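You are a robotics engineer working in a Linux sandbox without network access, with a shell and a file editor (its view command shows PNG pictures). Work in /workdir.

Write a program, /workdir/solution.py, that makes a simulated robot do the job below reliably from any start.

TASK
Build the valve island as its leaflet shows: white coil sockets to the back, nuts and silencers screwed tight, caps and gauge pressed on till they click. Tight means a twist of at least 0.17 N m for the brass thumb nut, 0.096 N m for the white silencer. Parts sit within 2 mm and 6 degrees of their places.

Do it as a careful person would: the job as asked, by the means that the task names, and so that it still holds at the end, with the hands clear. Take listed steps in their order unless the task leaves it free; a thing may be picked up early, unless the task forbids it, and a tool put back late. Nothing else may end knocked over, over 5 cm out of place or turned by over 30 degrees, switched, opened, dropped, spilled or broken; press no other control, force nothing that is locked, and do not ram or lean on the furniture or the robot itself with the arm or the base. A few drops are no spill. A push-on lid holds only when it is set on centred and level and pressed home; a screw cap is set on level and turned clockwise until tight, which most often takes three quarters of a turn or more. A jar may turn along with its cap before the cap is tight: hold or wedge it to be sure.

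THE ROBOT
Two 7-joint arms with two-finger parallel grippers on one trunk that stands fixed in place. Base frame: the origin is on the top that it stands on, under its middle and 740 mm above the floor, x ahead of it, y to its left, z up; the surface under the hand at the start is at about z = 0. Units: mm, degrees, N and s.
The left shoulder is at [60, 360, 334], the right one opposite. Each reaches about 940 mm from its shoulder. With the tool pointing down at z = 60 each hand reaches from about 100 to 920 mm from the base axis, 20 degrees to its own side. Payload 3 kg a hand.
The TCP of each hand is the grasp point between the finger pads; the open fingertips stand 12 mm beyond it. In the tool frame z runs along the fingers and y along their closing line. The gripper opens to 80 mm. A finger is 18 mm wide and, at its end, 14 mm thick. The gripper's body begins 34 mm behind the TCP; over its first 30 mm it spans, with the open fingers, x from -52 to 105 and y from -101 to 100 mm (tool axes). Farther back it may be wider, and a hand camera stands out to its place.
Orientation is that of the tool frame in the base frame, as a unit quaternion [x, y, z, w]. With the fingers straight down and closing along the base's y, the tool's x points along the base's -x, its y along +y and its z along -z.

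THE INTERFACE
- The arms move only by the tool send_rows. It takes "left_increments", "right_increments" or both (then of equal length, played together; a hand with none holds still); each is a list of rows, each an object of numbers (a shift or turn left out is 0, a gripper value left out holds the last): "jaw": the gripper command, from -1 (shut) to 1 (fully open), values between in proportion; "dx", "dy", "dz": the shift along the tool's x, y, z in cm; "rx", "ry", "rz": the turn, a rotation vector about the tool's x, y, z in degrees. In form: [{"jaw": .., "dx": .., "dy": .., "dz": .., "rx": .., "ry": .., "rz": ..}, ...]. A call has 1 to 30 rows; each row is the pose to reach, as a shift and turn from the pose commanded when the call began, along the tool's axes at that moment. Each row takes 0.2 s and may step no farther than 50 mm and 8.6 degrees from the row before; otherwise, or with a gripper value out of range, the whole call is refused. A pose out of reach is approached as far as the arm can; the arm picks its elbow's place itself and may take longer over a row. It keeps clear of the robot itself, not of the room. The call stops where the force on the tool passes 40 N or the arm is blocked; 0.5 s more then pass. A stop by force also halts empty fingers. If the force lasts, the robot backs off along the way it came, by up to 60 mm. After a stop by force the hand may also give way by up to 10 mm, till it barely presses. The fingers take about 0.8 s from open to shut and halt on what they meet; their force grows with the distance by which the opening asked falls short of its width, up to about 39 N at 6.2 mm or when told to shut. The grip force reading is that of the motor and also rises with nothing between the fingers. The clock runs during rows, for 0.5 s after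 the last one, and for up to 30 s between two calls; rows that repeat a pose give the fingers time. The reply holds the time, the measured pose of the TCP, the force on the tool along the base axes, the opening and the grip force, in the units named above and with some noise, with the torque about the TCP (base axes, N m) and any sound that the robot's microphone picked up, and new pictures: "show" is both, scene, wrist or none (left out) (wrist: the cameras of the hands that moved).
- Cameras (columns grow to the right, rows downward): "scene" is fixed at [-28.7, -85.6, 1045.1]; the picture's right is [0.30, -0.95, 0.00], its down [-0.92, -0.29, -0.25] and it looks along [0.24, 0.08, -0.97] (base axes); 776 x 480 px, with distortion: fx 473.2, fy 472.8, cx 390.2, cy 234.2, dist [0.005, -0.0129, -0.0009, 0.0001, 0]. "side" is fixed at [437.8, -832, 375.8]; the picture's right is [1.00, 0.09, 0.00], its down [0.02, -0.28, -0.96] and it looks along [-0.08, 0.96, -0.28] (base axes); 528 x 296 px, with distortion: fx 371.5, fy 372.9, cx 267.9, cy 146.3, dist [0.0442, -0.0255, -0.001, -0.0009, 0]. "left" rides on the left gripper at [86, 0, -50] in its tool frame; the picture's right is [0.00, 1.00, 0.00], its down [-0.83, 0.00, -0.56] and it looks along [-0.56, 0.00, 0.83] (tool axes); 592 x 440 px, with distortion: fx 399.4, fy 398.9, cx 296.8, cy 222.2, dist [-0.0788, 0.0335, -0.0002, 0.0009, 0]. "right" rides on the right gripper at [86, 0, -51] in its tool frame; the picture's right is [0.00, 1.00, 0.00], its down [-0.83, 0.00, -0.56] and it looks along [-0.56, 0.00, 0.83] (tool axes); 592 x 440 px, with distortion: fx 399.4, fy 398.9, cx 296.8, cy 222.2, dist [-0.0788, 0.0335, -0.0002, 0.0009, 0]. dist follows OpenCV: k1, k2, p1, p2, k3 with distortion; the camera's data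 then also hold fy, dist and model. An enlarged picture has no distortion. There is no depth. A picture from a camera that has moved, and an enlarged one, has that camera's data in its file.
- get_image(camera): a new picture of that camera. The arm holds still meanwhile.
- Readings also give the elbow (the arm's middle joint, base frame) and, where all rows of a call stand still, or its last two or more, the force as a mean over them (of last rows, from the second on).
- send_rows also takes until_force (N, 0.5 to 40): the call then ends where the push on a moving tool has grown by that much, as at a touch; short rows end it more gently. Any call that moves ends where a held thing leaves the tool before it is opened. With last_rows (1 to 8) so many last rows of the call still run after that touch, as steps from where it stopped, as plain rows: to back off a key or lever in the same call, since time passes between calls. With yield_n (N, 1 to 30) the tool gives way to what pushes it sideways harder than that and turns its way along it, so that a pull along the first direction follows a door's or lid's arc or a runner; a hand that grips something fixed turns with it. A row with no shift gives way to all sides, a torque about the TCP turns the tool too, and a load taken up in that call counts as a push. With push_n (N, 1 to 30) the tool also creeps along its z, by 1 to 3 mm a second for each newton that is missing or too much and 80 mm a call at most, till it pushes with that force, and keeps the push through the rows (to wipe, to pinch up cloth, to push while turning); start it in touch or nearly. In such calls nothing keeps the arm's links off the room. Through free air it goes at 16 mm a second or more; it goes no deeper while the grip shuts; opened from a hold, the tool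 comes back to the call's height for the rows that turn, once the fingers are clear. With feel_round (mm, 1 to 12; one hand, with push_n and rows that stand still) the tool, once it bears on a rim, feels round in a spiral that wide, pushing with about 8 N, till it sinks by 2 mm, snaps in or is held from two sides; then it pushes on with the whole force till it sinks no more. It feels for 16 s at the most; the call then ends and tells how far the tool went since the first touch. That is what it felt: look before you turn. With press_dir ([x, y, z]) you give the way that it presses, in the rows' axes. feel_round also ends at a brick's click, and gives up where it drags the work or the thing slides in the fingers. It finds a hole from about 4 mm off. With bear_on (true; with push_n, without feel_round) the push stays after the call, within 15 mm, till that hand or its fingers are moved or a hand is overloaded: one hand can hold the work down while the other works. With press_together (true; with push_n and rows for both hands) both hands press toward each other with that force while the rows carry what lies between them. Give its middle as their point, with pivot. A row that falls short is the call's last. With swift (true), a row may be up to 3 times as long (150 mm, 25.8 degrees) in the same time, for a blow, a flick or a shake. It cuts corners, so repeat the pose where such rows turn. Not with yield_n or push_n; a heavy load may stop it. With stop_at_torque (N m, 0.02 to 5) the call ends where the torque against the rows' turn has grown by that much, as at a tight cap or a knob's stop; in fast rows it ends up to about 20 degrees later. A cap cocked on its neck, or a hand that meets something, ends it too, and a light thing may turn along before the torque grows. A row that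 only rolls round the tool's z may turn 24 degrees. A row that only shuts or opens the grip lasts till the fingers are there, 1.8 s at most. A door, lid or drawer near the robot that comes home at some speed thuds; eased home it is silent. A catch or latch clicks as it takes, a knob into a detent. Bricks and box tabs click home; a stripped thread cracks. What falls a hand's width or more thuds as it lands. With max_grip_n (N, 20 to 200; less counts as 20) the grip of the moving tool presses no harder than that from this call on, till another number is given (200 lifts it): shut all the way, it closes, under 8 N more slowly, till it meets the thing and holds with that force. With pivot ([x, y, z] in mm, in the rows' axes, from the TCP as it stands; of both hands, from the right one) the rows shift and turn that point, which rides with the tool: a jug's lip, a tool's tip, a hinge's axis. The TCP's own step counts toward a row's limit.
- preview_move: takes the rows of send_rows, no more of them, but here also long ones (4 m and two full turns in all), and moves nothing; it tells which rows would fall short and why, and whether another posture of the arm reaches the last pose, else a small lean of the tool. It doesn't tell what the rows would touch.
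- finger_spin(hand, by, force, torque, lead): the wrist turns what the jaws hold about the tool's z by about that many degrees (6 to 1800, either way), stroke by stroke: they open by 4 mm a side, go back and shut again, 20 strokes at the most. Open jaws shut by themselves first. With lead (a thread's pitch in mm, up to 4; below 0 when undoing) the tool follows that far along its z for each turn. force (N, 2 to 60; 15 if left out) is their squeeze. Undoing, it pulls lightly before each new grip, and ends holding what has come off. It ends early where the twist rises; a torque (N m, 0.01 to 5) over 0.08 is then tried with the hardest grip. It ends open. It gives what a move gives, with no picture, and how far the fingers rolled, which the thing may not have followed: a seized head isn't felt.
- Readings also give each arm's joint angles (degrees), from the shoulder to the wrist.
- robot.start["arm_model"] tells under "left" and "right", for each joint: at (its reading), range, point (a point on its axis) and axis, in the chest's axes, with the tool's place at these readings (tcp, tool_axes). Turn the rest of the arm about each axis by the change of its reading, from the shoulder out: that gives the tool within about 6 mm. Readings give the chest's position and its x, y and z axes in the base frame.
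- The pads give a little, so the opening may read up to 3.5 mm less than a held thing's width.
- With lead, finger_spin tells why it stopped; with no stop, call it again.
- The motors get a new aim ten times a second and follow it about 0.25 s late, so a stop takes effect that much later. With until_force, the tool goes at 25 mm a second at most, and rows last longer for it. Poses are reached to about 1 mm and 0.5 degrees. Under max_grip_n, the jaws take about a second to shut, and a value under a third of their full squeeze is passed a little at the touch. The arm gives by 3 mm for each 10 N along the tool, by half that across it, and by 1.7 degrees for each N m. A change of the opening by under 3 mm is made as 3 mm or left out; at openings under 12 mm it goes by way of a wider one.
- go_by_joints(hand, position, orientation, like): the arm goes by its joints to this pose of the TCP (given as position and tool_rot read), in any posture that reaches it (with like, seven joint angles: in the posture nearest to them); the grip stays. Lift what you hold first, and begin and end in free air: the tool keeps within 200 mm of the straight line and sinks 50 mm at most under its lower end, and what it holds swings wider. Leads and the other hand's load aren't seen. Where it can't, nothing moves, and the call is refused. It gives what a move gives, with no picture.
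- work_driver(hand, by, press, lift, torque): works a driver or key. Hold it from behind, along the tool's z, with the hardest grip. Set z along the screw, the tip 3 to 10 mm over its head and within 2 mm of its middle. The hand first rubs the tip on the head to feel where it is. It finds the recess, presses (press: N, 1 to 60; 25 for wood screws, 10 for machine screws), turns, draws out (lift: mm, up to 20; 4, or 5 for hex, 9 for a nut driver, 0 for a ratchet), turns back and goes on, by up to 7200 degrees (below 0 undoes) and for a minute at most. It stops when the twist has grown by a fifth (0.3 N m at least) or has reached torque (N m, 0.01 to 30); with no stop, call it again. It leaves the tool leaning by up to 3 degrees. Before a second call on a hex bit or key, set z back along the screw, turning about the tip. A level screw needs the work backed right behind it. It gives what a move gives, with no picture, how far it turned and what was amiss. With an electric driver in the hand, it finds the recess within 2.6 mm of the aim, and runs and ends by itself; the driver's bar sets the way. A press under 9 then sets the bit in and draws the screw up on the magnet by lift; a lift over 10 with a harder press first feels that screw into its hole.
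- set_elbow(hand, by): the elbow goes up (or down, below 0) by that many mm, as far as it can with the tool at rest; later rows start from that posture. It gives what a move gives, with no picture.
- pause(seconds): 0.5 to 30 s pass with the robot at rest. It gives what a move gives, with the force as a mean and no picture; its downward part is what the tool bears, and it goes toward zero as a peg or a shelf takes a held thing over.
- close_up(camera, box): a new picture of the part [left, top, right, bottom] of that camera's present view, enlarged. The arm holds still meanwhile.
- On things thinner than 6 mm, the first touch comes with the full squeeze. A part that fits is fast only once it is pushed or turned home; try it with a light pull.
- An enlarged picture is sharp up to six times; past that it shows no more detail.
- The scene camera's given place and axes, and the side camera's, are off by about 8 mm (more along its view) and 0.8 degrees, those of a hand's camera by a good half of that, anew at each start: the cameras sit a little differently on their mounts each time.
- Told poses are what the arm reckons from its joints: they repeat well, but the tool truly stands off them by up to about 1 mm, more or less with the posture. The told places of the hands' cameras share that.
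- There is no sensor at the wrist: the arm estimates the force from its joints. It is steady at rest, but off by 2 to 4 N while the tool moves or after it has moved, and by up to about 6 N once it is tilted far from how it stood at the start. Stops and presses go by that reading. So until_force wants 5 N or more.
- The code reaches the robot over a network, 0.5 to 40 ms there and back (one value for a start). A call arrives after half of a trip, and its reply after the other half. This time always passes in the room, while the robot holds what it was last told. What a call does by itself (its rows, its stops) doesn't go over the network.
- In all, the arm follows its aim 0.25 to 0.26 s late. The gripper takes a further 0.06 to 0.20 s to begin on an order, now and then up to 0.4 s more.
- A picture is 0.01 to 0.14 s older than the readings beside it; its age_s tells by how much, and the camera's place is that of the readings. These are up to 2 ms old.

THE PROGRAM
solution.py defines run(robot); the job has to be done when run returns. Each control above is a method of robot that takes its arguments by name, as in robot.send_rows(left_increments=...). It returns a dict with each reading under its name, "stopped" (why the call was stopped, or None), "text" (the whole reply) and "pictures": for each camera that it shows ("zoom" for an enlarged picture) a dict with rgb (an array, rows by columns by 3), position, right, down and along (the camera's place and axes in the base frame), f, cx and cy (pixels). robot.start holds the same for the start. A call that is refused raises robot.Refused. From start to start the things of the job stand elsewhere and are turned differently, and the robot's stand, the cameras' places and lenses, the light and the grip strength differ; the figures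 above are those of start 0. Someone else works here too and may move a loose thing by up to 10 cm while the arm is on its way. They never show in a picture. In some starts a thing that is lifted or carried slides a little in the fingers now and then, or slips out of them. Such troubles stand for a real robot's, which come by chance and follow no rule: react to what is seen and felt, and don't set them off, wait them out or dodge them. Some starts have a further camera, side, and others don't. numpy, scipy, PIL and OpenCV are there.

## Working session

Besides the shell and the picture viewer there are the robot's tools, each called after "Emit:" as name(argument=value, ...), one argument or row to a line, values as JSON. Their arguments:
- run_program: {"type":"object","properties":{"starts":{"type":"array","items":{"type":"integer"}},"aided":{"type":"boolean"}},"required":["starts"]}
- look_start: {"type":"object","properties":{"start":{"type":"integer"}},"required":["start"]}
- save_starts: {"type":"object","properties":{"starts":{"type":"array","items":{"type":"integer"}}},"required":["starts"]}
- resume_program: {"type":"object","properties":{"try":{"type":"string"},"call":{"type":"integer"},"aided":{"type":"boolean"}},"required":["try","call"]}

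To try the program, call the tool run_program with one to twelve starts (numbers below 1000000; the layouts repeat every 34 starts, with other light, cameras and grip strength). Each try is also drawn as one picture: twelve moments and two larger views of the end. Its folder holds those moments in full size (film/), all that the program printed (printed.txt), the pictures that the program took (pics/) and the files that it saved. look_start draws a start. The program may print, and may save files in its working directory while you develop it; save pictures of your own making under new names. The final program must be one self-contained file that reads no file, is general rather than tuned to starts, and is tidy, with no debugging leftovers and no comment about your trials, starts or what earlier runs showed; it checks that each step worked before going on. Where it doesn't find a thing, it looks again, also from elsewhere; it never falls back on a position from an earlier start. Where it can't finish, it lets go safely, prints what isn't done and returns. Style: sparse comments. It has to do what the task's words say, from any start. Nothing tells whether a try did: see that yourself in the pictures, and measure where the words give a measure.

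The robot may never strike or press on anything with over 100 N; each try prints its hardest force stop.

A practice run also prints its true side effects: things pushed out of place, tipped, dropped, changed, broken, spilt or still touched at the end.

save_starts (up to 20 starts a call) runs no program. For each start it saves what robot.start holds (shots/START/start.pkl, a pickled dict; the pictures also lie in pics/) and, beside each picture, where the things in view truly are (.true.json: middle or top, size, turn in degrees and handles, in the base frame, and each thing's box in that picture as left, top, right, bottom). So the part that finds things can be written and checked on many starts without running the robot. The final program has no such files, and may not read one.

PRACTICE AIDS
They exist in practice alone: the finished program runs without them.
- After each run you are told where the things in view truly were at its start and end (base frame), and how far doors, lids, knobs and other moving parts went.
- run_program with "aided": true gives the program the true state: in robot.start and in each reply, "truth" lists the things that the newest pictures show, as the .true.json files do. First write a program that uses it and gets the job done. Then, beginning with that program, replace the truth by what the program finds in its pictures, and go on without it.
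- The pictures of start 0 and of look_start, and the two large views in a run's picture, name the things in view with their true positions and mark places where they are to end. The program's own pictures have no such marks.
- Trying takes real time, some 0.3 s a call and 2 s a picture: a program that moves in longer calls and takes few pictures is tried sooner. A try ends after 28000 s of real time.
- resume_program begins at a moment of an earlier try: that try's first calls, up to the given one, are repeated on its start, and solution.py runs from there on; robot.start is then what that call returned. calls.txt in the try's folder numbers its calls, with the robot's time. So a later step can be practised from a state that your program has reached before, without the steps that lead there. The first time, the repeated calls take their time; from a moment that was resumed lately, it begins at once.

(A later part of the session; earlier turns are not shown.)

```bash
cd /workdir; cat src/p8_survey.py src/p9_finder.py
```

```text
# ---------------------------------------------------------------- looking about

def calibrate(sightings, island):
    """The island's pose, the hand cameras' true mounts and the joint errors, from views of the manifold."""
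    cameras, data = list(dict.fromkeys(view.camera for view, _ in sightings)), []
    for view, T in sightings:
        view.locate(view.told)
        o = Outline(view, SHAPES["manifold"], T, (), 3.0)
        offset, merit = o.peaks(1.0)
        good = (merit > 0.55) & (abs(offset) < 1.0) & (o.own[:, 2] > -0.1)
        weight = np.sqrt(o.weight[good] / o.weight[good].sum()) * np.linalg.norm(view.eye - T[:3, 3]) / view.focal[0]
        data.append((view, o.own[good], o.normal[good], (o.uv + offset[:, None] * o.normal)[good], weight))
    prior = np.r_[[30, 30, 1, 0.05, 0.05, 5], np.tile([6, 6, 10] + [0.6] * 3 + [0.07] * 7 + [0.7] * 3, len(cameras))]

    def misses(x):
        for camera, own in zip(cameras, x[6:].reshape(-1, 16)):
            camera.fix, camera.arm.errors = twist(own[:6]), own[6:]
        T, out = island @ twist(x[:6]), []
        for view, own, normal, seen, weight in data:
            view.locate()
            out.append(weight * ((view.project(apply(T, own)) - seen) * normal).sum(1))
        return out

    x = least_squares(lambda x: np.concatenate([0.06 * x / prior, *misses(x)]), np.zeros(len(prior))).x
    return island @ twist(x[:6]), [np.linalg.norm(miss) for miss in misses(x)]


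def sight_manifold(view):
    """The manifold's pose as this view has it; the port pattern alone leaves station, row and scale open."""
    spots = []
    for rise in (0, -10, 10, -20, 20, -30, 30):
        spots.append(spot_manifold(view, DECK + rise))
        score, G = max(spots, key=lambda s: s[0])
        if score > 0.62:
            break
    if score < 0.4:
        return None
    shape, ray, found = SHAPES["manifold"], view.eye - G[:3, 3], []
    spreads = max(1.0, view.focal[0] / np.linalg.norm(ray)) * np.array([3, 2, 1.5, 1, 0.7])
    for u, rise, v in itertools.product((0, -34, 34), (0, -8, 8), (0, -9, 9)):
        T = shift(*(rise * ray / ray[2])) @ G @ shift(u, v)
        T = fit([view], shape, T, free=(9, 9, 9, 1, 1, 5), spreads=spreads)
        found.append((Outline(view, shape, T).agreement(), T))
        if found[-1][0] > 0.8:
            break
    agreement, T = max(found, key=lambda f: f[0])
    return T if agreement > 0.45 else None


class Survey:
    """Finds the island, learns the hand cameras on it, and finds the things round it."""

    def __init__(self, room):
        self.room, self.rig = room, room.rig
        self.views, self.sightings, self.outlooks, self.scene_spot = [], [], None, None

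    def set_island(self, T):
        room = self.room
        room.island, room.table = T, T[2, 3] - DECK
        for thing in room.things:
            if thing.name in ("manifold", "fittings"):
                thing.T = T
        room.update()

    def locate_island(self):
        room, rig = self.room, self.rig
        scene = View(rig.state["pictures"]["scene"], Camera())
        T = sight_manifold(scene)
        if T is not None:
            self.scene_spot = scene.on_level(scene.project(T[:3, 3]), DECK)[0]
        for hand, y in (("left", 300), ("right", -100), ("left", 100), ("left", 520), ("right", -350)):
            if T is None:
                room.reach(hand, rig.gaze(hand, np.array([280, y, 0.0]), 0, 480, 0))
                T = sight_manifold(rig.look(hand))
        if T is None:
            raise Trouble("the manifold was not found")
        T = shift(*T[:2, 3], DECK) @ turn("z", yaw_of(T))
        # Until the leaflets are found, the whole back of the bench counts as taken up by them.
        room.things = [Thing("manifold", T), Thing("fittings", T)]
        room.things += [Thing("leaflet", T @ shift(u, 150, -DECK)) for u in (-220, 200, 620)]
        self.set_island(T)

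    def learn_camera(self, hand):
        room, rig = self.room, self.rig

        def posture(yaw, distance, slant):
            T = rig.gaze(hand, room.island[:3, 3], yaw, distance, slant)
            q, cost = room.postures(hand, T, 10)
            if len(q) and cost[0] < 9 and min(room.hand_gaps(T, 80)) > 20:
                return q[0, 6], T
            return None

        shots = []
        for distance, slant, picks in ((200, 34, (0, 0.5, 1)), (250, 0, (0.25, 0.75)), (230, 50, (0.5,))):
            options = [p for yaw in range(0, 360, 15) if (p := posture(yaw, distance, slant))]
            options.sort(key=lambda p: p[0])
            shots += [options[round(f * (len(options) - 1))] for f in picks if options]
        for _, T in sorted(shots, key=lambda p: p[0]):
            try:
                room.reach(hand, T)
            except Trouble:
                continue
            self.add(rig.look(hand))
        if sum(view.camera is rig.cameras[hand] for view, _ in self.sightings) < 3:
            raise Trouble(f"the {hand} camera could not be set up on the manifold")

    def add(self, view):
        self.views.append(view)
        if view.inside(view.project(self.room.island[:3, 3]), 30) and (T := sight_manifold(view)) is not None:
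            self.sightings.append((view, T))

    def settle_cameras(self):
        for hand in HANDS:
            self.rig.learn_mount(hand)
        middle = np.median([T[:3, 3] for _, T in self.sightings], axis=0)
        sightings = [(view, T) for view, T in self.sightings if np.linalg.norm(T[:3, 3] - middle) < 45]
        while True:
            if min(sum(view.camera is c for view, _ in sightings) for c in self.rig.cameras.values()) < 3:
                raise Trouble("the views of the manifold do not agree")
            T, misses = calibrate(sightings, self.room.island)
            if max(misses) < 1.0:
                break
            sightings.pop(np.argmax(misses))
        self.set_island(T)
        for view in self.views:
            view.locate()
        mat = apply(T, [[u, v, -DECK] for u in range(-380, 380, 10) for v in range(-100, 160, 10)])
        for camera in self.rig.cameras.values():
            seen = []
            for view in self.views:
                if view.camera is camera:
                    uv = view.project(mat)
                    seen += list(view.sample(view.smooth, uv)[self.visible(view, mat)])
                    view.cache.clear()
            camera.mat = np.log(np.median(seen, axis=0) + 8)

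    def visible(self, view, points):
        seen = view.inside(view.project(points), 22)
        seen[seen] = ~view.hidden(points[seen], posed(t for t in self.room.things if t.name == "manifold"))
        return seen

    def plan_outlooks(self):
        """Poses from which a hand's camera overlooks a part of the bench, and the spots that each shows."""
        room, rig = self.room, self.rig
        spots = apply(room.island, [[u, v, 15 - DECK] for u in range(-600, 561, 20) for v in range(-340, 341, 20)])
        local = apply(inv(room.island), spots)
        self.spots = spots[(spots[:, 0] > -60) & ((local[:, 1] < 230) | (abs(abs(local[:, 0]) - 330) < 130))]
        self.outlooks = []
        for hand in HANDS:
            for u in (-430, -220, 0, 220, 400):
                for v, yaw in [(v, yaw) for v in (-190, -40, 120) for yaw in range(0, 360, 45)]:
                    T = rig.gaze(hand, apply(room.island, (u, v, -DECK)), yaw, 440, 5)
                    q, cost = room.postures(hand, T, 15)
                    if len(q) and cost[0] < 7 and min(room.hand_gaps(T, 80)) > 24:
                        view = copy.copy(rig.lenses[hand])
                        view.locate(T @ rig.cameras[hand].mount)
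                        view.screens = rig.screens(hand, T, 80, {**room.parking, hand: q[0]})
                        self.outlooks.append((hand, T, q[0], self.visible(view, self.spots)))

    def next_view(self, wanted, hands=HANDS):
        """Takes the picture that shows most of the wanted spots, and wants these less from then on."""
        rig = self.rig
        gains = [(wanted @ shown) * (hand in hands) * (1 - np.abs(q - rig.joints(hand)).max() / 1500)
                 for hand, _, q, shown in self.outlooks]
        for i in np.argsort(gains)[::-1][:6]:
            hand, T, q, shown = self.outlooks[i]
            try:
                view = self.look_from(hand, q, T)
            except Trouble:
                continue
            wanted[shown] *= 0.2
            return view
        raise Trouble("no place to look from")

    def look_from(self, hand, q, T):
        self.room.park(other(hand))
        self.room.travel(hand, q, T)
        if self.rig.opening(hand) < 75:
            self.rig.jaws(hand, 80)
        return self.rig.look(hand)

    def overview(self):
        """The scene camera's picture with both arms parked, roughly set right on the manifold."""
        for hand in HANDS:
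            self.room.park(hand, 1)
        picture = self.rig.call("get_image", camera="scene")["pictures"]["scene"]
        view = View(picture, Camera(), screens=[self.rig.bulk(self.room.parking)])
        if self.scene_spot is not None:
            view.locate(shift(*(self.room.island[:3, 3] - self.scene_spot)[:2]) @ view.frame)
        return view

    def explore(self):
        self.locate_island()
        self.plan_outlooks()
        wanted = np.ones(len(self.spots))
        for hand, side in zip(HANDS, (1, -1)):
            self.learn_camera(hand)
            mine = wanted * (side * self.spots[:, 1] > -60)
            for _ in range(5):
                if max(mine @ shown for h, _, _, shown in self.outlooks if h == hand) < 60:
                    break
                self.add(self.next_view(mine, [hand]))
                wanted[self.visible(self.views[-1], self.spots)] *= 0.2
        self.settle_cameras()


# ---------------------------------------------------------------- keeping track of the parts

class Finder:
    def __init__(self, survey):
        self.survey, self.room, self.rig = survey, survey.room, survey.rig
        self.lost, self.before = [], None

    def on_bench(self, points):
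        local = apply(inv(self.room.island), points)
        clear = (points[:, 0] > -110) & (local[:, 1] < WALL) & (abs(local[:, 0]) < 600)
        for x, y, radius in [(0, 0, 50)] + [(*arm.shoulder[:2], 92) for arm in self.rig.arms.values()]:
            clear &= np.hypot(np.maximum(points[:, 0] - x, 0), points[:, 1] - y) > radius
        return clear

    def missing(self, name):
        held = [load[0] for load in self.room.loads.values() if load]
        return KINDS[name].count - sum(t.name == name for t in self.room.things + held)

    def supports(self, name, fallen):
        """The levels that a part may lie on, each with the thing that gives it."""
        room = self.room
        out = [(room.table, None)]
        if name in ("seal", "bar"):
            out = [(room.table + RAILS, None)] + out * fallen
        if fallen and name != "holder":
            for support, height in (("manifold", 0), ("rack", 5), ("holder", 15)):
                out += [(t.T[2, 3] + height, t) for t in room.named(support)]
        return out

    def spot(self, views, name, fallen=False, near=None, radius=1e4):
        """What may be further parts of that name in these views, the best first."""
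        room, found = self.room, []
        known = [t for t in room.things if t.name != "strangers" and not (t.name == "rack" and name == "bar")]
        for level, support in self.supports(name, fallen):
            def where(points):
                keep = self.on_bench(points)
                if near is not None:
                    keep &= np.linalg.norm((points - near)[:, :2], axis=1) < radius
                if support:
                    keep &= support.shape.depth(apply(inv(support.T), points * (1, 1, 0) + (level - 2) * UP)) < 10
                return keep

            if KINDS[name].patches:
                found += candidates(views, name, known, level, where, fallen, max(1, self.missing(name)))
            else:
                found += find_drilled(views, name, known, level, where)
        found += [self.beside_seal(views, seal) for seal in room.slots[:2] if name == "bar"]
        for holder in room.named("holder") if name in IN_HOLDER else ():
            for x in HOLDER_HOLES:
                there = Thing(name, holder.T @ shift(x, 0, 15) @ IN_HOLDER[name])
                found.append(self.refit(views, there, (1, 1, 0.5 if name == "silencer" else 4, 0.01, 0.01, 30)))
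        found = [t for t in found if not any(overlap(t, k) for k in room.named(name))]
        return sorted(found, key=lambda t: -t.score)

    def beside_seal(self, views, seal):
        """The bar in its own place in the rack, which lends it some credit."""
        best = max((self.refit(views, Thing("bar", seal @ shift(x, y)), slack=4.0)
                    for x in (-78, -26, 26, 78) for y in (-RACK_GAP, RACK_GAP)), key=lambda t: t.score)
        return Thing("bar", best.T, best.score + 0.08 * (best.score > LIKELY))

    def refit(self, views, thing, free=ON_TABLE, slack=2.0, aside=None):
        """The thing as the best of these views have it, if it is within about slack of where it was."""
        others, best = posed(self.room.others(thing, aside)), Thing(thing.name, thing.T, 0.0)
        top = thing.centre + UP * (apply(thing.T, thing.shape.corners)[:, 2].max() - thing.centre[2])
        views = best_views(views, top, others) if len(views) > 1 else views
        spins = (0, 20, 40) if thing.name == "silencer" and tilt_of(thing.T) < 30 else (0,)
        for spin in spins if views else ():
            scale = max(1.0, views[0].focal[0] / np.linalg.norm(views[0].eye - top))
            T = fit(views, thing.shape, thing.T @ turn("z", spin), others, free,
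                    spreads=np.geomspace(slack * scale, 1, 5))
            best = max(best, Thing(thing.name, T, rate(views, thing.shape, T, others)), key=lambda t: t.score)
        return best

    def accept(self, thing):
        room = self.room
        room.replace([], [thing])
        if thing.name == "bar" and abs(thing.T[2, 3] - room.table - RAILS) < 1:
            back = thing.T @ turn("z", 0 if thing.T[:3, 1] @ room.island[:3, 1] > 0 else 180)
            room.replace(room.named("rack"), [Thing("rack", back @ shift(0, -RACK_GAP, -RAILS))])

    def convincing(self, thing):
        dark = "black" in KINDS[thing.name].patches
        return thing.score > (SURE if thing.name == "bar" else 0.5 if dark else LIKELY)

    def take_stock(self):
        room, views = self.room, self.survey.views
        room.replace(room.named("leaflet"), [find_leaflet(views, room.island, (-380, -100)),
                                             find_leaflet(views, room.island, (440, 520))])
        doubts = {}
        for name in KINDS:
            for thing in self.spot(views, name):
                if self.missing(name) and not any(overlap(thing, t) for t in room.named(name)):
                    if self.convincing(thing):
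                        self.accept(thing)
                    else:
                        doubts.setdefault(name, thing.centre)
            room.slots = [seal.T for seal in room.named("seal")]
        for name in KINDS:
            if name == "bar" and room.slots:
                doubts[name] = np.mean(room.slots, axis=0)[:3, 3]
            while self.missing(name) and self.search(name, doubts.pop(name, None), fallen=False):
                pass
            room.slots = [seal.T for seal in room.named("seal")]
        room.replace([], find_strangers(views, room.island, room.things))
        self.before = self.survey.overview(), posed(room.things)

    def close_look(self, point, earlier=()):
        """A near view of that point, from a hand that has an easy way to it and from another side than earlier."""
        room, rig, options = self.room, self.rig, []
        for hand, yaw, slant in itertools.product(HANDS, range(0, 360, 30), (10, 30)):
            T = rig.gaze(hand, point, yaw, 240, slant)
            q, cost = room.postures(hand, T, 10)
            eye = (T @ rig.cameras[hand].mount)[:3, 3]
            if len(q) and min(room.hand_gaps(T, 80)) > 20:
                blocked = any(t.shape.hides(apply(inv(t.T), [point + 15 * UP]), apply(inv(t.T), eye))[0]
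                              for t in room.things if np.linalg.norm(t.centre - point) > 10)
                again = any(unit(view.eye - point) @ unit(eye - point) > 0.8 for view in earlier)
                way = np.abs(q[0] - rig.joints(hand)).max() / 40
                options.append((cost[0] + 10 * blocked + 10 * again + way, hand, T, q[0]))
        for _, hand, T, q in sorted(options, key=lambda o: o[0])[:4]:
            try:
                return self.survey.look_from(hand, q, T)
            except Trouble:
                continue
        return None

    def changes(self):
        """Places where the scene camera shows something new since the stocktaking that no known move explains."""
        (old, then), new, now = self.before, self.survey.overview(), posed(self.room.things)
        change = np.log(new.smooth + 8) - np.log(old.smooth + 8)
        change = np.linalg.norm(change - np.median(change, axis=(0, 1)), axis=2) > 0.3
        was_odd, is_odd = (np.linalg.norm(np.log((view.smooth + 8) / (cv2.medianBlur(view.rgb, 41) + 8.0)), axis=2)
                           for view in (old, new))
        change = cv2.morphologyEx(np.uint8(change & (is_odd > 0.6 * was_odd)), cv2.MORPH_OPEN, np.ones((3, 3)))
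        rows, cols = np.nonzero(change)
        pixels, out = np.c_[cols, rows], []
        moved = [apply(T, shape.cloud) for first, second in ((then, now), (now, then)) for shape, T in first
                 if not any(s is shape and alike(T, S, 4, 180) for s, S in second)]
        if len(pixels):
            points = new.on_level(pixels, self.room.table + 12)
            apart = cKDTree(new.project(np.vstack(moved + [[0, 0, 0]]))).query(pixels)[0]
            keep = self.on_bench(points) & (apart > 17 * new.focal[0] / new.eye[2]) & ~new.hidden(points)
            points = points[keep]
            while len(points) > 5 and len(out) < 4:
                out.append(points[np.argmax(cKDTree(points).query_ball_point(points, 15, return_length=True))])
                points = points[np.linalg.norm(points - out[-1], axis=1) > 80]
        return out

    def leads(self, name, near, fallen):
        """Places where a part of that name may be: near, then where something has changed, then by wide views."""
        spots, views = self.survey.spots, []
        wanted = np.ones(len(spots))
        if near is None:
            for view in self.survey.views:
                wanted[self.survey.visible(view, spots)] *= 0.6
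        else:
            yield np.r_[near[:2], self.room.table + 15]
            wanted += 60 * np.exp(-0.5 * (np.linalg.norm(spots - near, axis=1) / 70) ** 2)
        if self.before:
            yield from sorted(self.changes(), key=lambda p: 0 if near is None else np.linalg.norm(p - near))
        for _ in range(8):
            views.append(self.survey.next_view(wanted))
            hints = [t for lying in {False, fallen} for t in self.spot(views[-2:], name, lying) if t.score > 0.33]
            yield from (t.centre for t in sorted(hints, key=lambda t: -t.score)[:2])

    def inspect(self, name, point, fallen):
        """The part of that name that lies near that point; in doubt it is looked at from a second side."""
        views, radius = [], 110
        for _ in range(2):
            if (view := self.close_look(point, views)) is None:
                break
            views.append(view)
            self.refresh(view, point)
            found = self.spot(views, name, fallen, point, radius)
            if not found or found[0].score < 0.25:
                break
            best = found[0]
            if len(views) > 1 and best.score < SURE and fallen:
                leaning = self.refit(views, best, (5, 5, 5, 10, 10, 10), 3.0)
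                best = leaning if leaning.score > best.score + 0.1 else best
            if best.score > 0.68 or (len(views) > 1 and self.convincing(best)):
                return best
            point, radius = best.centre, 45
        return None

    def search(self, name, near=None, fallen=True):
        """Looks about until a further part of that name is found."""
        tried = []
        try:
            for point in self.leads(name, near, fallen):
                if all(np.linalg.norm(point - p) > 20 for p in tried):
                    tried.append(point)
                    if found := self.inspect(name, point, fallen):
                        self.accept(found)
                        return found
        except Trouble as trouble:
            print(f"Looking for the {name}: {trouble}")
        return None

    def lose(self, thing):
        self.room.replace([thing], [])
        self.lost.append(thing)

    def refresh(self, view, point, but=None):
        """Brings the loose things round that point up to date from a near view; those not there are lost."""
        room = self.room
        for thing in room.others(but):
            if thing.loose and np.linalg.norm(thing.centre - point) < 130 \
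                    and Outline(view, thing.shape, thing.T, posed(room.others(thing))).share > 0.7:
                seen = self.refit([view], thing, slack=3.0)
                if self.convincing(seen):
                    thing.T, thing.score = seen.T, seen.score
                elif seen.score < 0.15 and not thing.steady:
                    self.lose(thing)
        room.update()

    def confirm(self, view, part):
        """Makes sure from a near view that the part and its neighbours are where they are thought to be."""
        seen = self.refit([view], part, slack=3.0)
        if self.convincing(seen) or (seen.score > 0.33 and alike(seen.T, part.T, 2.5, 5)):
            part.T, part.score = seen.T, seen.score
        elif part.steady or part.attached:
            part.steady = False
        else:
            self.lose(part)
        self.refresh(view, part.centre, part)
        if self.lost:
            raise Trouble(f"the {self.lost[0].name} is not where it was")

    def find_lost(self):
        while self.lost:
            self.lost.sort(key=lambda t: t.name != "holder")
            thing = self.lost.pop(0)
            if self.missing(thing.name) and (found := self.search(thing.name, thing.centre)):
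                found.steady = np.linalg.norm(found.centre - thing.centre) < 3

    def in_hand(self, view, part, held, hold):
        """The pose of the load in the tool's axes as this view has it, and how well that is borne out."""
        shape, T, others = part.shape, view.tool @ held, posed(self.room.things)
        axes = turn("z", line_yaw(view.tool[:3, 1]))[:3, :3]
        spin = 4 if hold.line is None and KINDS[part.name].period != ROUND else 0.3
        grip, about = pose(apply(T, hold.point), axes), shift(*hold.point)

        def slide(pitch, angle, drop, step, blur):
            start = grip @ turn("y", pitch) @ inv(grip) @ T @ about @ turn("z", angle) @ inv(about)
            return best_slide(view, shape, start, np.arange(-drop, 7, step)[:, None] * UP, blur, others)

        def settle(start, *free):
            found = fit([view], shape, start, others, free, axes, (5, 4, 3, 2, 1.5, 1), pivot=hold.point)
            risen = max(apply(found, hold.point)[2] - grip[2, 3], 0)
            return rate([view], shape, found, others) - 0.02 * risen, found

        (score, best), margin = settle(T, 0.5, 0.3, 0.3, 0.3, 0.8, spin), 0.06
        for pitch in (0, -7, 7, -16, 16):
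            slid = settle(slide(pitch, 0, 10, 0.4, 0.5)[1], 2, 0.3, 2, 1.5, 3, max(spin, 1.5))
            if slid[0] > max(score + margin, 0.5):
                (score, best), margin = slid, 0.02
            if score > 0.7:
                break
        for others in (others, []) if score < 0.3 else ():
            starts = [slide(pitch, angle, 32, 1.0, 1.5) for pitch in (0, -12, 12, -25, 25)
                      for angle in (range(0, 360, 10) if spin > 1 else [0])]
            for _, start in sorted(starts, key=lambda s: -s[0])[:6]:
                slid = settle(start, 3, 0.3, 3, 1.5, 6, 6)
                if slid[0] > max(score + 0.05, 0.38):
                    score, best = slid
        return (inv(view.tool) @ best if score > 0.3 else held), score

    def drift(self, view, berth, load=()):
        """What takes the berth from where it is thought to be to where this view has it."""
        base = berth.base
        group = [t for t in self.room.things if t.fitted and base.name == "manifold"]
        others = posed(self.room.others(base, *group)) + list(load)
        free = (1, 1, 0.25, 0.03, 0.03, 0.25) if base.name == "manifold" else (3, 3, 0.25, 0.03, 0.03, 2)
        T = fit([view], base.shape, base.T, others, free, spreads=(4, 3, 2, 1.5, 1), riders=posed(group))
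        return T @ inv(base.T)

    def at_berth(self, view, part, berth):
        """The part that was set on the berth, as this view has it."""
        drift = self.drift(view, berth, [(part.shape, part.T)])
        home, spin = drift @ part.T, 0.01 if KINDS[part.name].period == ROUND and part.name != "silencer" else 5
        _, high = best_slide(view, part.shape, home, np.arange(0, berth.entry + 1, 0.4)[:, None] * UP, 0.5,
                             posed(self.room.others(part)))
        seen, raised = (self.refit([view], Thing(part.name, T), (0.5, 0.5, 2, 2, 2, spin), aside=part)
                        for T in (home, high))
        seen = raised if raised.score > seen.score + 0.1 else seen
        return Thing(part.name, inv(drift) @ seen.T, seen.score)

    def askew(self, views, part, entry):
        """The part as these views have it if it has caught on something, up to entry over its place."""
        others, steps = posed(self.room.others(part)), np.arange(-10, 10.1, 1.0)
        slides = np.array([(x, y, 0) for x in steps for y in steps])
        yaws = (0,) if KINDS[part.name].period == ROUND else (-9, 0, 9)
        leans = itertools.product((-12, -6, 0, 6, 12), (-14, -7, 0, 7, 14), yaws, np.linspace(2, entry, 1 + int(entry / 7)))
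        starts = [best_slide(views[-1], part.shape, part.T @ twist(np.r_[0, 0, z, a, b, yaw]), slides, 1.0, others)
                  for a, b, yaw, z in leans]
        found = [Thing(part.name, T) for _, T in sorted(starts, key=lambda s: -s[0])[:12]]
        for count in (4, 1):
            found = [self.refit(views, thing, (4, 4, 4, 6, 6, 6), 4.0, part) for thing in found]
            found = sorted(found, key=lambda t: -t.score)[:count]
        return found[0]
```

```bash
cd /workdir/dev; cat logwrap.py exp2.py; echo ------; cat t105.py; echo -----; cat t106.py; echo ----; cat t71.py; echo ----; cat lib.py ed.py d.sh
```

```text
import pickle as _pickle, time as _time, traceback as _tb
_LOG, _CAP = None, 4500
class _Late(BaseException): pass
def _dbg(*a):
    with open("dbg.txt", "a") as f: print(_LOG.n if _LOG else "", *[np.round(x, 2) if isinstance(x, (float, np.ndarray)) else x for x in a], file=f)
class _Log:
    def __init__(s, robot):
        s.r, s.Refused, s.start, s.n = robot, robot.Refused, robot.start, 0; s.t0 = _time.time()
        s.f = open("calls.pkl", "wb"); s.put("start", {}, robot.start, 0)
    def put(s, name, args, reply, dt):
        reply = dict(reply)
        if "pictures" in reply: reply["pictures"] = {c: {k: v for k, v in p.items() if k != "rgb"} for c, p in reply["pictures"].items()}
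        _pickle.dump((name, args, reply, dt), s.f); s.f.flush()
    def __getattr__(s, name):
        def f(**k):
            t = _time.time(); s.n += 1
            if t - s.t0 > _CAP: raise _Late()
            try: r = getattr(s.r, name)(**k)
            except s.Refused as e:
                s.put(name, k, {"refused": str(e)}, _time.time() - t); raise
            s.put(name, k, r, _time.time() - t); return r
        return f
def _state(room):
    rig = room.rig
    th = lambda t: (t.name, t.T, t.score, t.fitted, [s.corners for s in t.shape.solids] if t.name == "strangers" else None)
    return dict(n=_LOG.n, island=room.island, things=[th(t) for t in room.things], loads={h: l and (th(l[0]), l[1]) for h, l in room.loads.items()},
                cams={h: (c.fix, c.mat, c.arm.errors, c.mount, c.offset) for h, c in rig.cameras.items()})
def _spy(cls, name, before=None, after=None):
    f = getattr(cls, name, None)
    if f is None: return
    def g(s, *a, **k):
        x = before(s, *a, **k) if before else None
        r = f(s, *a, **k)
        if after: after(s, r, x, *a, **k)
        return r
    setattr(cls, name, g)
def _save(room, tag):
    with open("states.pkl", "ab") as f: _pickle.dump({**_state(room), "tag": tag}, f)
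def _look(s, hand): _save(_ROOM[0], "look")
_ROOM = []
_spy(Room, "__init__", None, lambda s, r, x, rig: _ROOM.append(s))
_spy(Rig, "look", lambda s, hand: _ROOM[-1].island is not None and _save(_ROOM[-1], "look"))
_spy(Worker, "fit_part", lambda s, b: (_save(s.room, "step"), _dbg("STEP", b.name, "t", s.rig.state["time_s"])))
_spy(Worker, "move", lambda s, p: _dbg(" plan", p.hand, "at", p.part.centre.round(), "tilt", round(tilt_of(p.part.T)), "slant", round(tilt_of(p.pick.T @ DOWN)), round(tilt_of(p.place.T @ DOWN)), "w", p.hold[2], p.pick.opening, "lift", p.pick.lift, p.place.lift, "cost", p.cost, "to", p.berth.base.name if p.berth.base else (p.berth.spot.round(), p.berth.tilt, round(tilt_of(p.goal))), "INPLACE" * (p.place is p.pick), "ROUGH" * p.hold.rough, p.part.name))
_spy(Finder, "confirm", lambda s, v, p: p.T, lambda s, r, x, v, p: _dbg("  confirm", untwist(inv(x) @ p.T)[[0, 1, 5]], p.score))
_spy(Finder, "in_hand", None, lambda s, r, _, v, p, x, hold: _dbg("  in_hand", np.r_[apply(r[0], hold[0]) - apply(x, hold[0]), untwist(r[0] @ inv(x))[3:]], r[1], "op", [s.rig.opening(h) for h in HANDS]))
def _extra(s, r, x, control, **k):
    more = {a: b for a, b in r.items() if not a.startswith(("left_", "right_", "chest")) and a not in ("text", "pictures", "time_s") and b is not None}
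    more = {a: str(b)[:70] for a, b in more.items() if "joints allow" not in a and "head pan" not in a and "so far" not in a and a != "taken" and "changed by as much" not in str(b)}
    if more and control not in ("preview_move", "finger_spin"): _dbg("   >", control, more)
_spy(Rig, "call", None, _extra)
_spy(Finder, "drift", None, lambda s, r, x, v, b, *a: _dbg("  drift", untwist(inv(b.T) @ r @ b.T)[[0, 1, 2, 5]]))
_spy(Finder, "askew", None, lambda s, r, x, v, p, e: _dbg("  askew", untwist(inv(p.T) @ r.T), r.score))
_spy(Planner, "clearing_move", lambda s, st: _time.process_time(), lambda s, r, x, st: (r or _time.process_time() - x > 5) and _dbg(" CLEAR", r and r.part.name, round(_time.process_time() - x)))
_spy(Finder, "changes", None, lambda s, r, x: _dbg("  changes", *[p.round() for p in r]))
_spy(Finder, "inspect", None, lambda s, r, x, n, p, f: _dbg("  inspect", p.round(), r and r.score))
_spy(Worker, "peck", None, lambda s, r, x, *a: _dbg("  peck", r))
_spy(Finder, "search", lambda s, *a, **k: _dbg(" search", *a), lambda s, r, x, *a, **k: _dbg(" found", *((r.centre.round(), round(tilt_of(r.T)), r.score) if r else [None])))
_spy(Worker, "verify", None, lambda s, r, x, *a: _dbg("  verify", *(r if isinstance(r, tuple) else [r])))
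_spy(Worker, "lower", None, lambda s, r, x, *a, **k: s.rig.state["stopped"] and _dbg("  stop", r))
_spy(Trouble, "__init__", lambda s, *a: _dbg("  TROUBLE", *a))
_run = run
def run(robot):
    global _LOG
    t, c = _time.time(), _time.process_time()
    _LOG = _Log(robot)
    try: _run(_LOG)
    except _Late: print("WALL CAP")
    except Exception: print(_tb.format_exc()[-900:])
    print("wall", round(_time.time() - t), "cpu", round(_time.process_time() - c))
def _mech(s, r, x, control, **k):
    if control == "finger_spin" or "push_n" in k or k.get("until_force", 0) > 10:
        h = k.get("hand") or min(HANDS, key=lambda h: s.tool(h)[2, 3])
        _dbg("   #", control, k.get("until_force", ""), (inv(_ROOM[-1].island) @ s.tool(h))[:3, 3], "op", s.opening(h), r.get("fingers rolled", ""), r.get("strokes", ""), (r["stopped"] or "")[:60] if control == "finger_spin" or "push_n" in k else "", r.get("heard", ""))
_spy(Rig, "call", None, _mech)
_spy(Room, "allows", None, lambda s, r, x, h, T: r or _dbg("  denied", h, T[:3, 3].round(), round(tilt_of(T @ DOWN))))
_spy(Room, "hop", None, lambda s, r, x, h, T, q: r or _dbg("  declined", h, T[:3, 3].round(), q.round(), s.base_gaps(h, q).round()))

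_fit, _seat, _bad = Worker.fit_part, PressFit.seat, []
def _fit_part(s, b):
    names = {x.name for x in _bad}
    under = any(np.linalg.norm((x.T - b.T)[:2, 3]) < 15 for x in _bad if x.name != "bar")
    if under or (b.name in ("bar", "nut") and names - {"nut"}): _bad.append(b); return True
    if not _fit(s, b): _bad.append(b); print("FAILED", b.name)
    return True
Worker.fit_part = _fit_part
PressFit.seat = lambda s, *a: _seat(s, *a) or s.name == "cap"
------
from lib import *
np.set_printoptions(precision=0)
R=Replay('011_start44');room=Room(Rig(R));A=room.rig.arms
sp=lambda h,q,op,qo=None:room.spare(h,A[h].balls(q,op),qo)
D=[r for r in pickle.load(open('/workdir/tmp/probe.pkl','rb')) if 'q' in r and r['kind']!='trouble']
pc=lambda v:np.percentile(v,[0,1,5,25,50,75,95,99,100])
for k in('own','other'):
    print(k,pc([sp(r['h'],r['q'],r['op'],r['qo'])[0] for r in D if r['kind']==k and 'meet' in r['text'] and not r['stopped'] and np.linalg.norm((r['aim']-r['T'])[:3,3])>2.5]))
print('free',pc([sp(r['h'],r['q0'],r['op'],r['qo'])[0] for r in D if r['kind']!='mast']))
acc,ref=[],[]
for d in sorted(glob.glob('/workdir/runs/01[01]*_start*')):
    C=[]
    with open(d+'/calls.pkl','rb') as f:
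        while True:
            try: C.append(pickle.load(f))
            except Exception: break
    st=dict(C[0][2])
    for name,a,r,dt in C[1:]:
        if name=='go_by_joints':
            h=a['hand'];q=np.linspace(st[h+'_joint angles'],a['like'],10);s=sp(h,q,st[h+'_opening'],np.array(st[other(h)+'_joint angles']))
            x=(s[0],s.min(),s[-1],A[h].slack(q[-1]),np.abs(q[0]-q[-1]).max())
            if 'refused' in r: ref.append((x,d[-2:],r['refused'][:25],q[-1],A[h].tools(q[-1])[0][:3,3]))
            else: acc.append(x)
        if 'refused' not in r: st.update(r)
acc=np.array(acc);X=np.array([r[0] for r in ref]);print(len(acc),len(ref))
for k,nm in ((1,'min'),(2,'end')):
    b=[-99,-16,-8,-4,0,4,8,12,16,24,40,999];print(nm,b,np.histogram(acc[:,k],b)[0],np.histogram(X[:,k],b)[0])
seen=set()
for r in ref:
    if r[0][1]>12 and (r[1],tuple((r[4]/60).round())) not in seen: seen.add((r[1],tuple((r[4]/60).round())));print(np.array(r[0]),*r[1:])
-----
from lib import *
import collections
np.set_printoptions(precision=0)
R=Replay('011_start44');room=Room(Rig(R));A=room.rig.arms
def parts(h,q,op,qo):
    a=A[h];b=a.balls(q,op);o=A[other(h)].bulk(qo);out=a.link_of>=2;g=lambda f:ball_gap(b[:,out],a.radii[out],f[:,:3],f[:,3])
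    return np.array([g(o[:3]),g(o[3:]),g(a.foot),g(MAST_BALLS)+23,a.own_gap(b,0,4),a.own_gap(b,1,5),a.own_gap(b,3,6),a.own_gap(b,4,6)+30])-30
N=['ofoot','oarm','foot','mast','L1','L2','L4','L5phys']
D=[r for r in pickle.load(open('/workdir/tmp/probe.pkl','rb')) if 'q' in r and r['kind']!='trouble'];G=collections.defaultdict(list)
for r in D:
    if r['kind']!='mast' and 'meet' in r['text'] and not r['stopped'] and np.linalg.norm((r['aim']-r['T'])[:3,3])>2.5:
        p=parts(r['h'],r['q'],r['op'],r['qo'])[:7,0];G[N[p.argmin()]].append(p.min())
for k,v in G.items(): print(k,len(v),np.percentile(v,[0,5,25,50,75,95,100]))
H=[]
for d in sorted(glob.glob('/workdir/runs/01[01]*_start*')):
    C=[]
    with open(d+'/calls.pkl','rb') as f:
        while True:
            try: C.append(pickle.load(f))
            except Exception: break
    st=dict(C[0][2])
    for name,a,r,dt in C[1:]:
        if name=='go_by_joints':
            h=a['hand'];q=np.linspace(st[h+'_joint angles'],a['like'],10);p=parts(h,q,st[h+'_opening'],np.array(st[other(h)+'_joint angles']))
            H.append(('refused' in r,p,q,h,d[-2:],st[h+'_opening'],np.array(r.get(h+'_joint angles',q[-1]))))
        if 'refused' not in r: st.update(r)
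pickle.dump(H,open('/workdir/tmp/hops.pkl','wb'))
ref=np.array([x[0] for x in H]);m=np.array([x[1][:,1:].min(1) for x in H]);b=[-99,-8,0,8,16,24,40,60,80,100,999];print(b)
for k,nm in enumerate(N): print(nm,np.histogram(m[~ref,k],b)[0],np.histogram(m[ref,k],b)[0])
----
"""Plan-level: walk through the steps on a logged first room, with ideal moves."""
from lib import *
def show(p): return (p.hand,p.part.name,apply(inv(room.island),p.part.centre)[:2].round(),'tilt',round(tilt_of(p.part.T)),'sl',round(tilt_of(p.pick.T@DOWN)),'w',p.hold.width,'ROUGH'*p.hold.rough,'eff',round(p.effort,1),round(p.cost,1),'to',p.berth.base.name if p.berth.base else apply(inv(room.island),p.goal[:3,3])[:2].round())
def do(p):
    p.part.T=p.berth.settled(p.goal);room.update()
for run in sys.argv[1:]:
    P=Past(run);n=[x['n'] for x in P.S if x['tag']=='step'][0];P.at(n);room=P.room;room.allows=lambda h,T:room.base_gaps(h,room.postures(h,T)[0][:1]).max(initial=-99)>-5
    room.slots=[t.T for t in room.named('seal')]
    pl=Planner(room);steps=leaflet_steps(room);t0=time.time();print('==',run,flush=True)
    while steps:
        t=time.time()
        for _ in range(8):
            p=pl.clearing_move(steps)
            if not p:
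                if time.time()-t>10: print('  (clearing check %.0fs)'%(time.time()-t),flush=True)
                break
            print(' clear before',steps[0].name,*show(p),'%.0fs'%(time.time()-t),flush=True);do(p)
        b=steps.pop(0);t=time.time()
        for _ in range(5):
            parts=[x for x in room.named(b.name) if x.attached and b.has(x)] or [x for x in room.named(b.name) if x.loose]
            p=parts and pl.next_move(parts,b)
            if not p: print(' FAIL',b.name,[apply(inv(room.island),x.centre).round() for x in parts],'%.0fs'%(time.time()-t),flush=True);break
            if p.berth is not b or p.effort>14 or time.time()-t>8: print(' ',b.name,':',*show(p),'%.0fs'%(time.time()-t),flush=True)
            do(p)
            if p.berth is b: p.part.fitted=True;p.part.attached=b.fastened;break
    print(' cpu',round(time.time()-t0))
----
import os;os.environ['OMP_NUM_THREADS']=os.environ['OPENBLAS_NUM_THREADS']='1'
import sys,pickle,json,time,glob
sys.path.insert(0,'/workdir/dev')
for _f in sorted(glob.glob('/workdir/src/p*.py')): exec(compile(open(_f).read(),_f,'exec'))
from sheet import sheet
np.set_printoptions(precision=2,suppress=True,linewidth=200)
def start(s): return pickle.load(open(f'/workdir/shots/{s}/start.pkl','rb'))
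def things(s):
    seen={}
    for f in glob.glob(f'/workdir/shots/{s}/pics/*.true.json'):
        for t in json.load(open(f))['things']: seen[(t['name'],tuple(t['centre']))]=t
    return list(seen.values())
def arms(s=0):
    d=start(s);c=pose(d['chest position'],np.array(d['chest axes']).T)
    return {h:Arm(d['arm_model'][h],c) for h in HANDS}
def views_of(run,cams=None):
    cams=cams or {}
    out=[]
    for p in pickle.load(open(f'/workdir/runs/{run}/log.pkl','rb')):
        v=View(p,cams.setdefault(p['cam'],Camera()));v.p=p;out.append(v)
    return out
def overlay(view,items,z=4,pad=12,others=(),box=None):
    O=[Outline(view,s,T,[*others,*[x for x in items if x[1] is not T]]) for s,T in items]
    uv=np.vstack([o.uv for o in O]+[np.zeros((0,2))])
    if box is None:
        if len(uv)==0: return view.rgb
        lo=np.maximum(uv.min(0)-pad,0).astype(int);hi=np.minimum(uv.max(0)+pad,(view.width,view.height)).astype(int)
    else: lo,hi=np.maximum(np.array(box[:2]),0).astype(int),np.array(box[2:]).astype(int)
    im=cv2.resize(view.rgb[lo[1]:hi[1],lo[0]:hi[0]],None,fx=z,fy=z,interpolation=cv2.INTER_CUBIC)
    for p in uv: cv2.circle(im,tuple((((p-lo+.5)*z-.5)*8).astype(int).tolist()),int(8*max(1,z/4)),(255,0,255),-1,cv2.LINE_AA,3)
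    return im
def calls(run):
    out=[]
    with open(f'/workdir/runs/{run}/calls.pkl','rb') as f:
        while True:
            try: out.append(pickle.load(f))
            except Exception: break
    files=sorted(glob.glob(f'/workdir/runs/{run}/pics/*.png'),key=lambda x:int(os.path.basename(x).split('_')[0]));used={}
    for name,args,reply,dt in out:
        for cam,p in reply.get('pictures',{}).items():
            mine=[x for x in files if x.endswith(f'_{cam}.png')]
            k=used.get(cam,0)
            while k<len(mine) and np.abs(np.array(json.load(open(mine[k][:-3]+'json'))['position'] if json.load(open(mine[k][:-3]+'json')).get('position') else p['position'])-p['position']).max()>.2: k+=1
            if k<len(mine): p['file']=mine[k]
            used[cam]=k+1
    return out
def loaded(reply):
    r=dict(reply)
    if 'pictures' in r: r['pictures']={c:{**p,'rgb':cv2.imread(p['file'])[:,:,::-1].copy()} for c,p in r['pictures'].items() if 'file' in p}
    return r
class Replay:
    """Feeds the logged replies back, whatever is asked, as long as the controls match."""
    class Refused(Exception): pass
    def __init__(s,run): s.log=calls(run);s.start=loaded(s.log[0][2]);s.i=0
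    def __getattr__(s,name):
        def f(**k):
            s.i+=1
            if s.i>=len(s.log) or s.log[s.i][0]!=name: raise EOFError(f'replay differs at {s.i}: {name}')
            if 'refused' in s.log[s.i][2]: raise s.Refused(s.log[s.i][2]['refused'])
            return loaded(s.log[s.i][2])
        return f
def run_views(run,upto=10**9):
    """The rig and the hand views of a run, without replaying its logic."""
    R=Replay(run);rig=Rig(R);vs=[]
    for i,(name,args,reply,dt) in enumerate(R.log[1:upto],1):
        if name=='get_image' and args['camera'] in HANDS and 'refused' not in reply:
            R.i=i-1;v=rig.look(args['camera']);v.call=i;v.hand=args['camera'];v.opening=rig.opening(v.hand);v.q=rig.joints(v.hand);vs.append(v)
        elif name!='get_image': rig.state.update({k:x for k,x in reply.items() if k!='pictures'})
    return rig,vs
def surveyed(run,upto=10**9):
    """A Survey as it stands after the cameras are settled, from a run's pictures."""
    import os
    rig,vs=run_views(run,upto);room=Room(rig);sv=Survey(room);f=f'/workdir/runs/{run}/sight.pkl'
    if os.path.exists(f): Ts=pickle.load(open(f,'rb'))
    else: Ts=[sight_manifold(v) for v in vs];pickle.dump(Ts,open(f,'wb'))
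    sv.views=vs;sv.sightings=[(v,T) for v,T in zip(vs,Ts) if T is not None]
    T=shift(*np.median([T[:2,3] for v,T in sv.sightings],0),28)@turn('z',-90)
    room.things=[Thing('manifold',T),Thing('fittings',T)];sv.set_island(T);sv.settle_cameras()
    return sv
def states(d):
    out=[]
    with open(d+'/states.pkl','rb') as f:
        while True:
            try: out.append(pickle.load(f))
            except Exception: return out
def restore(room,st):
    def th(name,T,score,fitted,solids):
        shape=None
        if solids: shape=Shape([Solid([(c[c[:,2]==z,:2],z) for z in np.unique(c[:,2])]) for c in solids],(),3.)
        t=Thing(name,T,score,shape);t.fitted=fitted;return t
    room.island=st['island'];room.table=room.island[2,3]-DECK;room.things=[th(*t) for t in st['things']];room.update()
    room.loads={h:l and (th(*l[0]),l[1]) for h,l in st['loads'].items()}
    for h,(fix,mat,err,*more) in st['cams'].items():
        c=room.rig.cameras[h];c.fix,c.mat,c.arm.errors=fix,mat,np.r_[err,0,0,0][:10]
        if more: c.mount,c.offset=more
class Past:
    """A logged run: at(n) gives the room as it stood at picture call n, with that view."""
    def __init__(s,run):
        s.R=Replay(run);s.S=states(f'/workdir/runs/{run}');s.rig=Rig(s.R);s.room=Room(s.rig);s.sv=Survey(s.room);s.F=Finder(s.sv)
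        s.pics=[i for i,c in enumerate(s.R.log) if c[0]=='get_image']
    def at(s,n):
        s.rig.state=dict(s.R.start)
        for name,args,reply,dt in s.R.log[1:n+1]: s.rig.state.update({k:x for k,x in reply.items() if k!='pictures'})
        st=[x for x in s.S if x['n']<n or (x['n']==n and x['tag']=='step')];restore(s.room,st[-1])
        if s.R.log[n][0]=='get_image' and s.R.log[n][1]['camera'] in HANDS:
            s.R.i=n-1;h=s.R.log[n][1]['camera'];v=Rig.look(s.rig,h);v.hand=h;v.call=n;return v
def save(name,ims,cols=3,w=None):
    H=max(i.shape[0] for i in ims);W=max(i.shape[1] for i in ims);rows=-(-len(ims)//cols)
    out=np.zeros((rows*H,cols*W,3),np.uint8)
    for k,i in enumerate(ims): out[k//cols*H:k//cols*H+i.shape[0],k%cols*W:k%cols*W+i.shape[1]]=i
    if w and out.shape[1]>w: out=cv2.resize(out,None,fx=w/out.shape[1],fy=w/out.shape[1],interpolation=cv2.INTER_AREA)
    cv2.imwrite(f'/workdir/tmp/{name}.png',out[:,:,::-1])
def marked(view,shape,T,others=(),size=330,r=None):
    """Crop with edge points, green where borne out."""
    o=Outline(view,shape,T,others,3.);c=view.project(apply(T,shape.middle));r=r or int(shape.radius*view.focal[0]/np.linalg.norm(view.eye-apply(T,shape.middle)))+8;z=size/(2*r)
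    M=np.float32([[z,0,(r-c[0])*z],[0,z,(r-c[1])*z]]);im=cv2.warpAffine(view.rgb,M,(size,size),flags=cv2.INTER_CUBIC)
    if o.count:
        off,m=o.peaks(1.5);g=np.exp(-.5*off**2)*np.minimum(m/.6,1)
        for p,x in zip(o.uv,g): cv2.circle(im,tuple(((M@np.r_[p,1])*8).astype(int).tolist()),10,(int(255*(1-x)),int(255*x),0),-1,cv2.LINE_AA,3)
    cv2.putText(im,'%.2f f%.2f'%(rate([view],shape,T,others),tone_fill(view,shape,T,others)),(3,16),0,.55,(255,255,0),1)
    return im
def sub(p,a,b,n=1):
    p=p if '/' in p else [f for f in __import__('glob').glob('/workdir/src/p*.py') if f.split('/')[-1].startswith(p)][0]
    s=open(p).read();assert s.count(a)>=1,(p,a);open(p,'w').write(s.replace(a,b) if n==0 else s.replace(a,b,n))
def between(p,a,b,new):
    p=p if '/' in p else [f for f in __import__('glob').glob('/workdir/src/p*.py') if f.split('/')[-1].startswith(p)][0]
    s=open(p).read();i=s.index(a);j=s.index(b,i+1) if b else len(s);open(p,'w').write(s[:i]+new+s[j:])
#!/bin/bash
# d.sh run from to : dbg lines between call numbers
grep -v "head pan" /workdir/runs/$1/dbg.txt | awk -v a=${2:-0} -v b=${3:-99999} '$1>=a && $1<=b' | sed -e 's/  */ /g' -e 's/\[ /[/g' | cut -c1-${W:-150}
```

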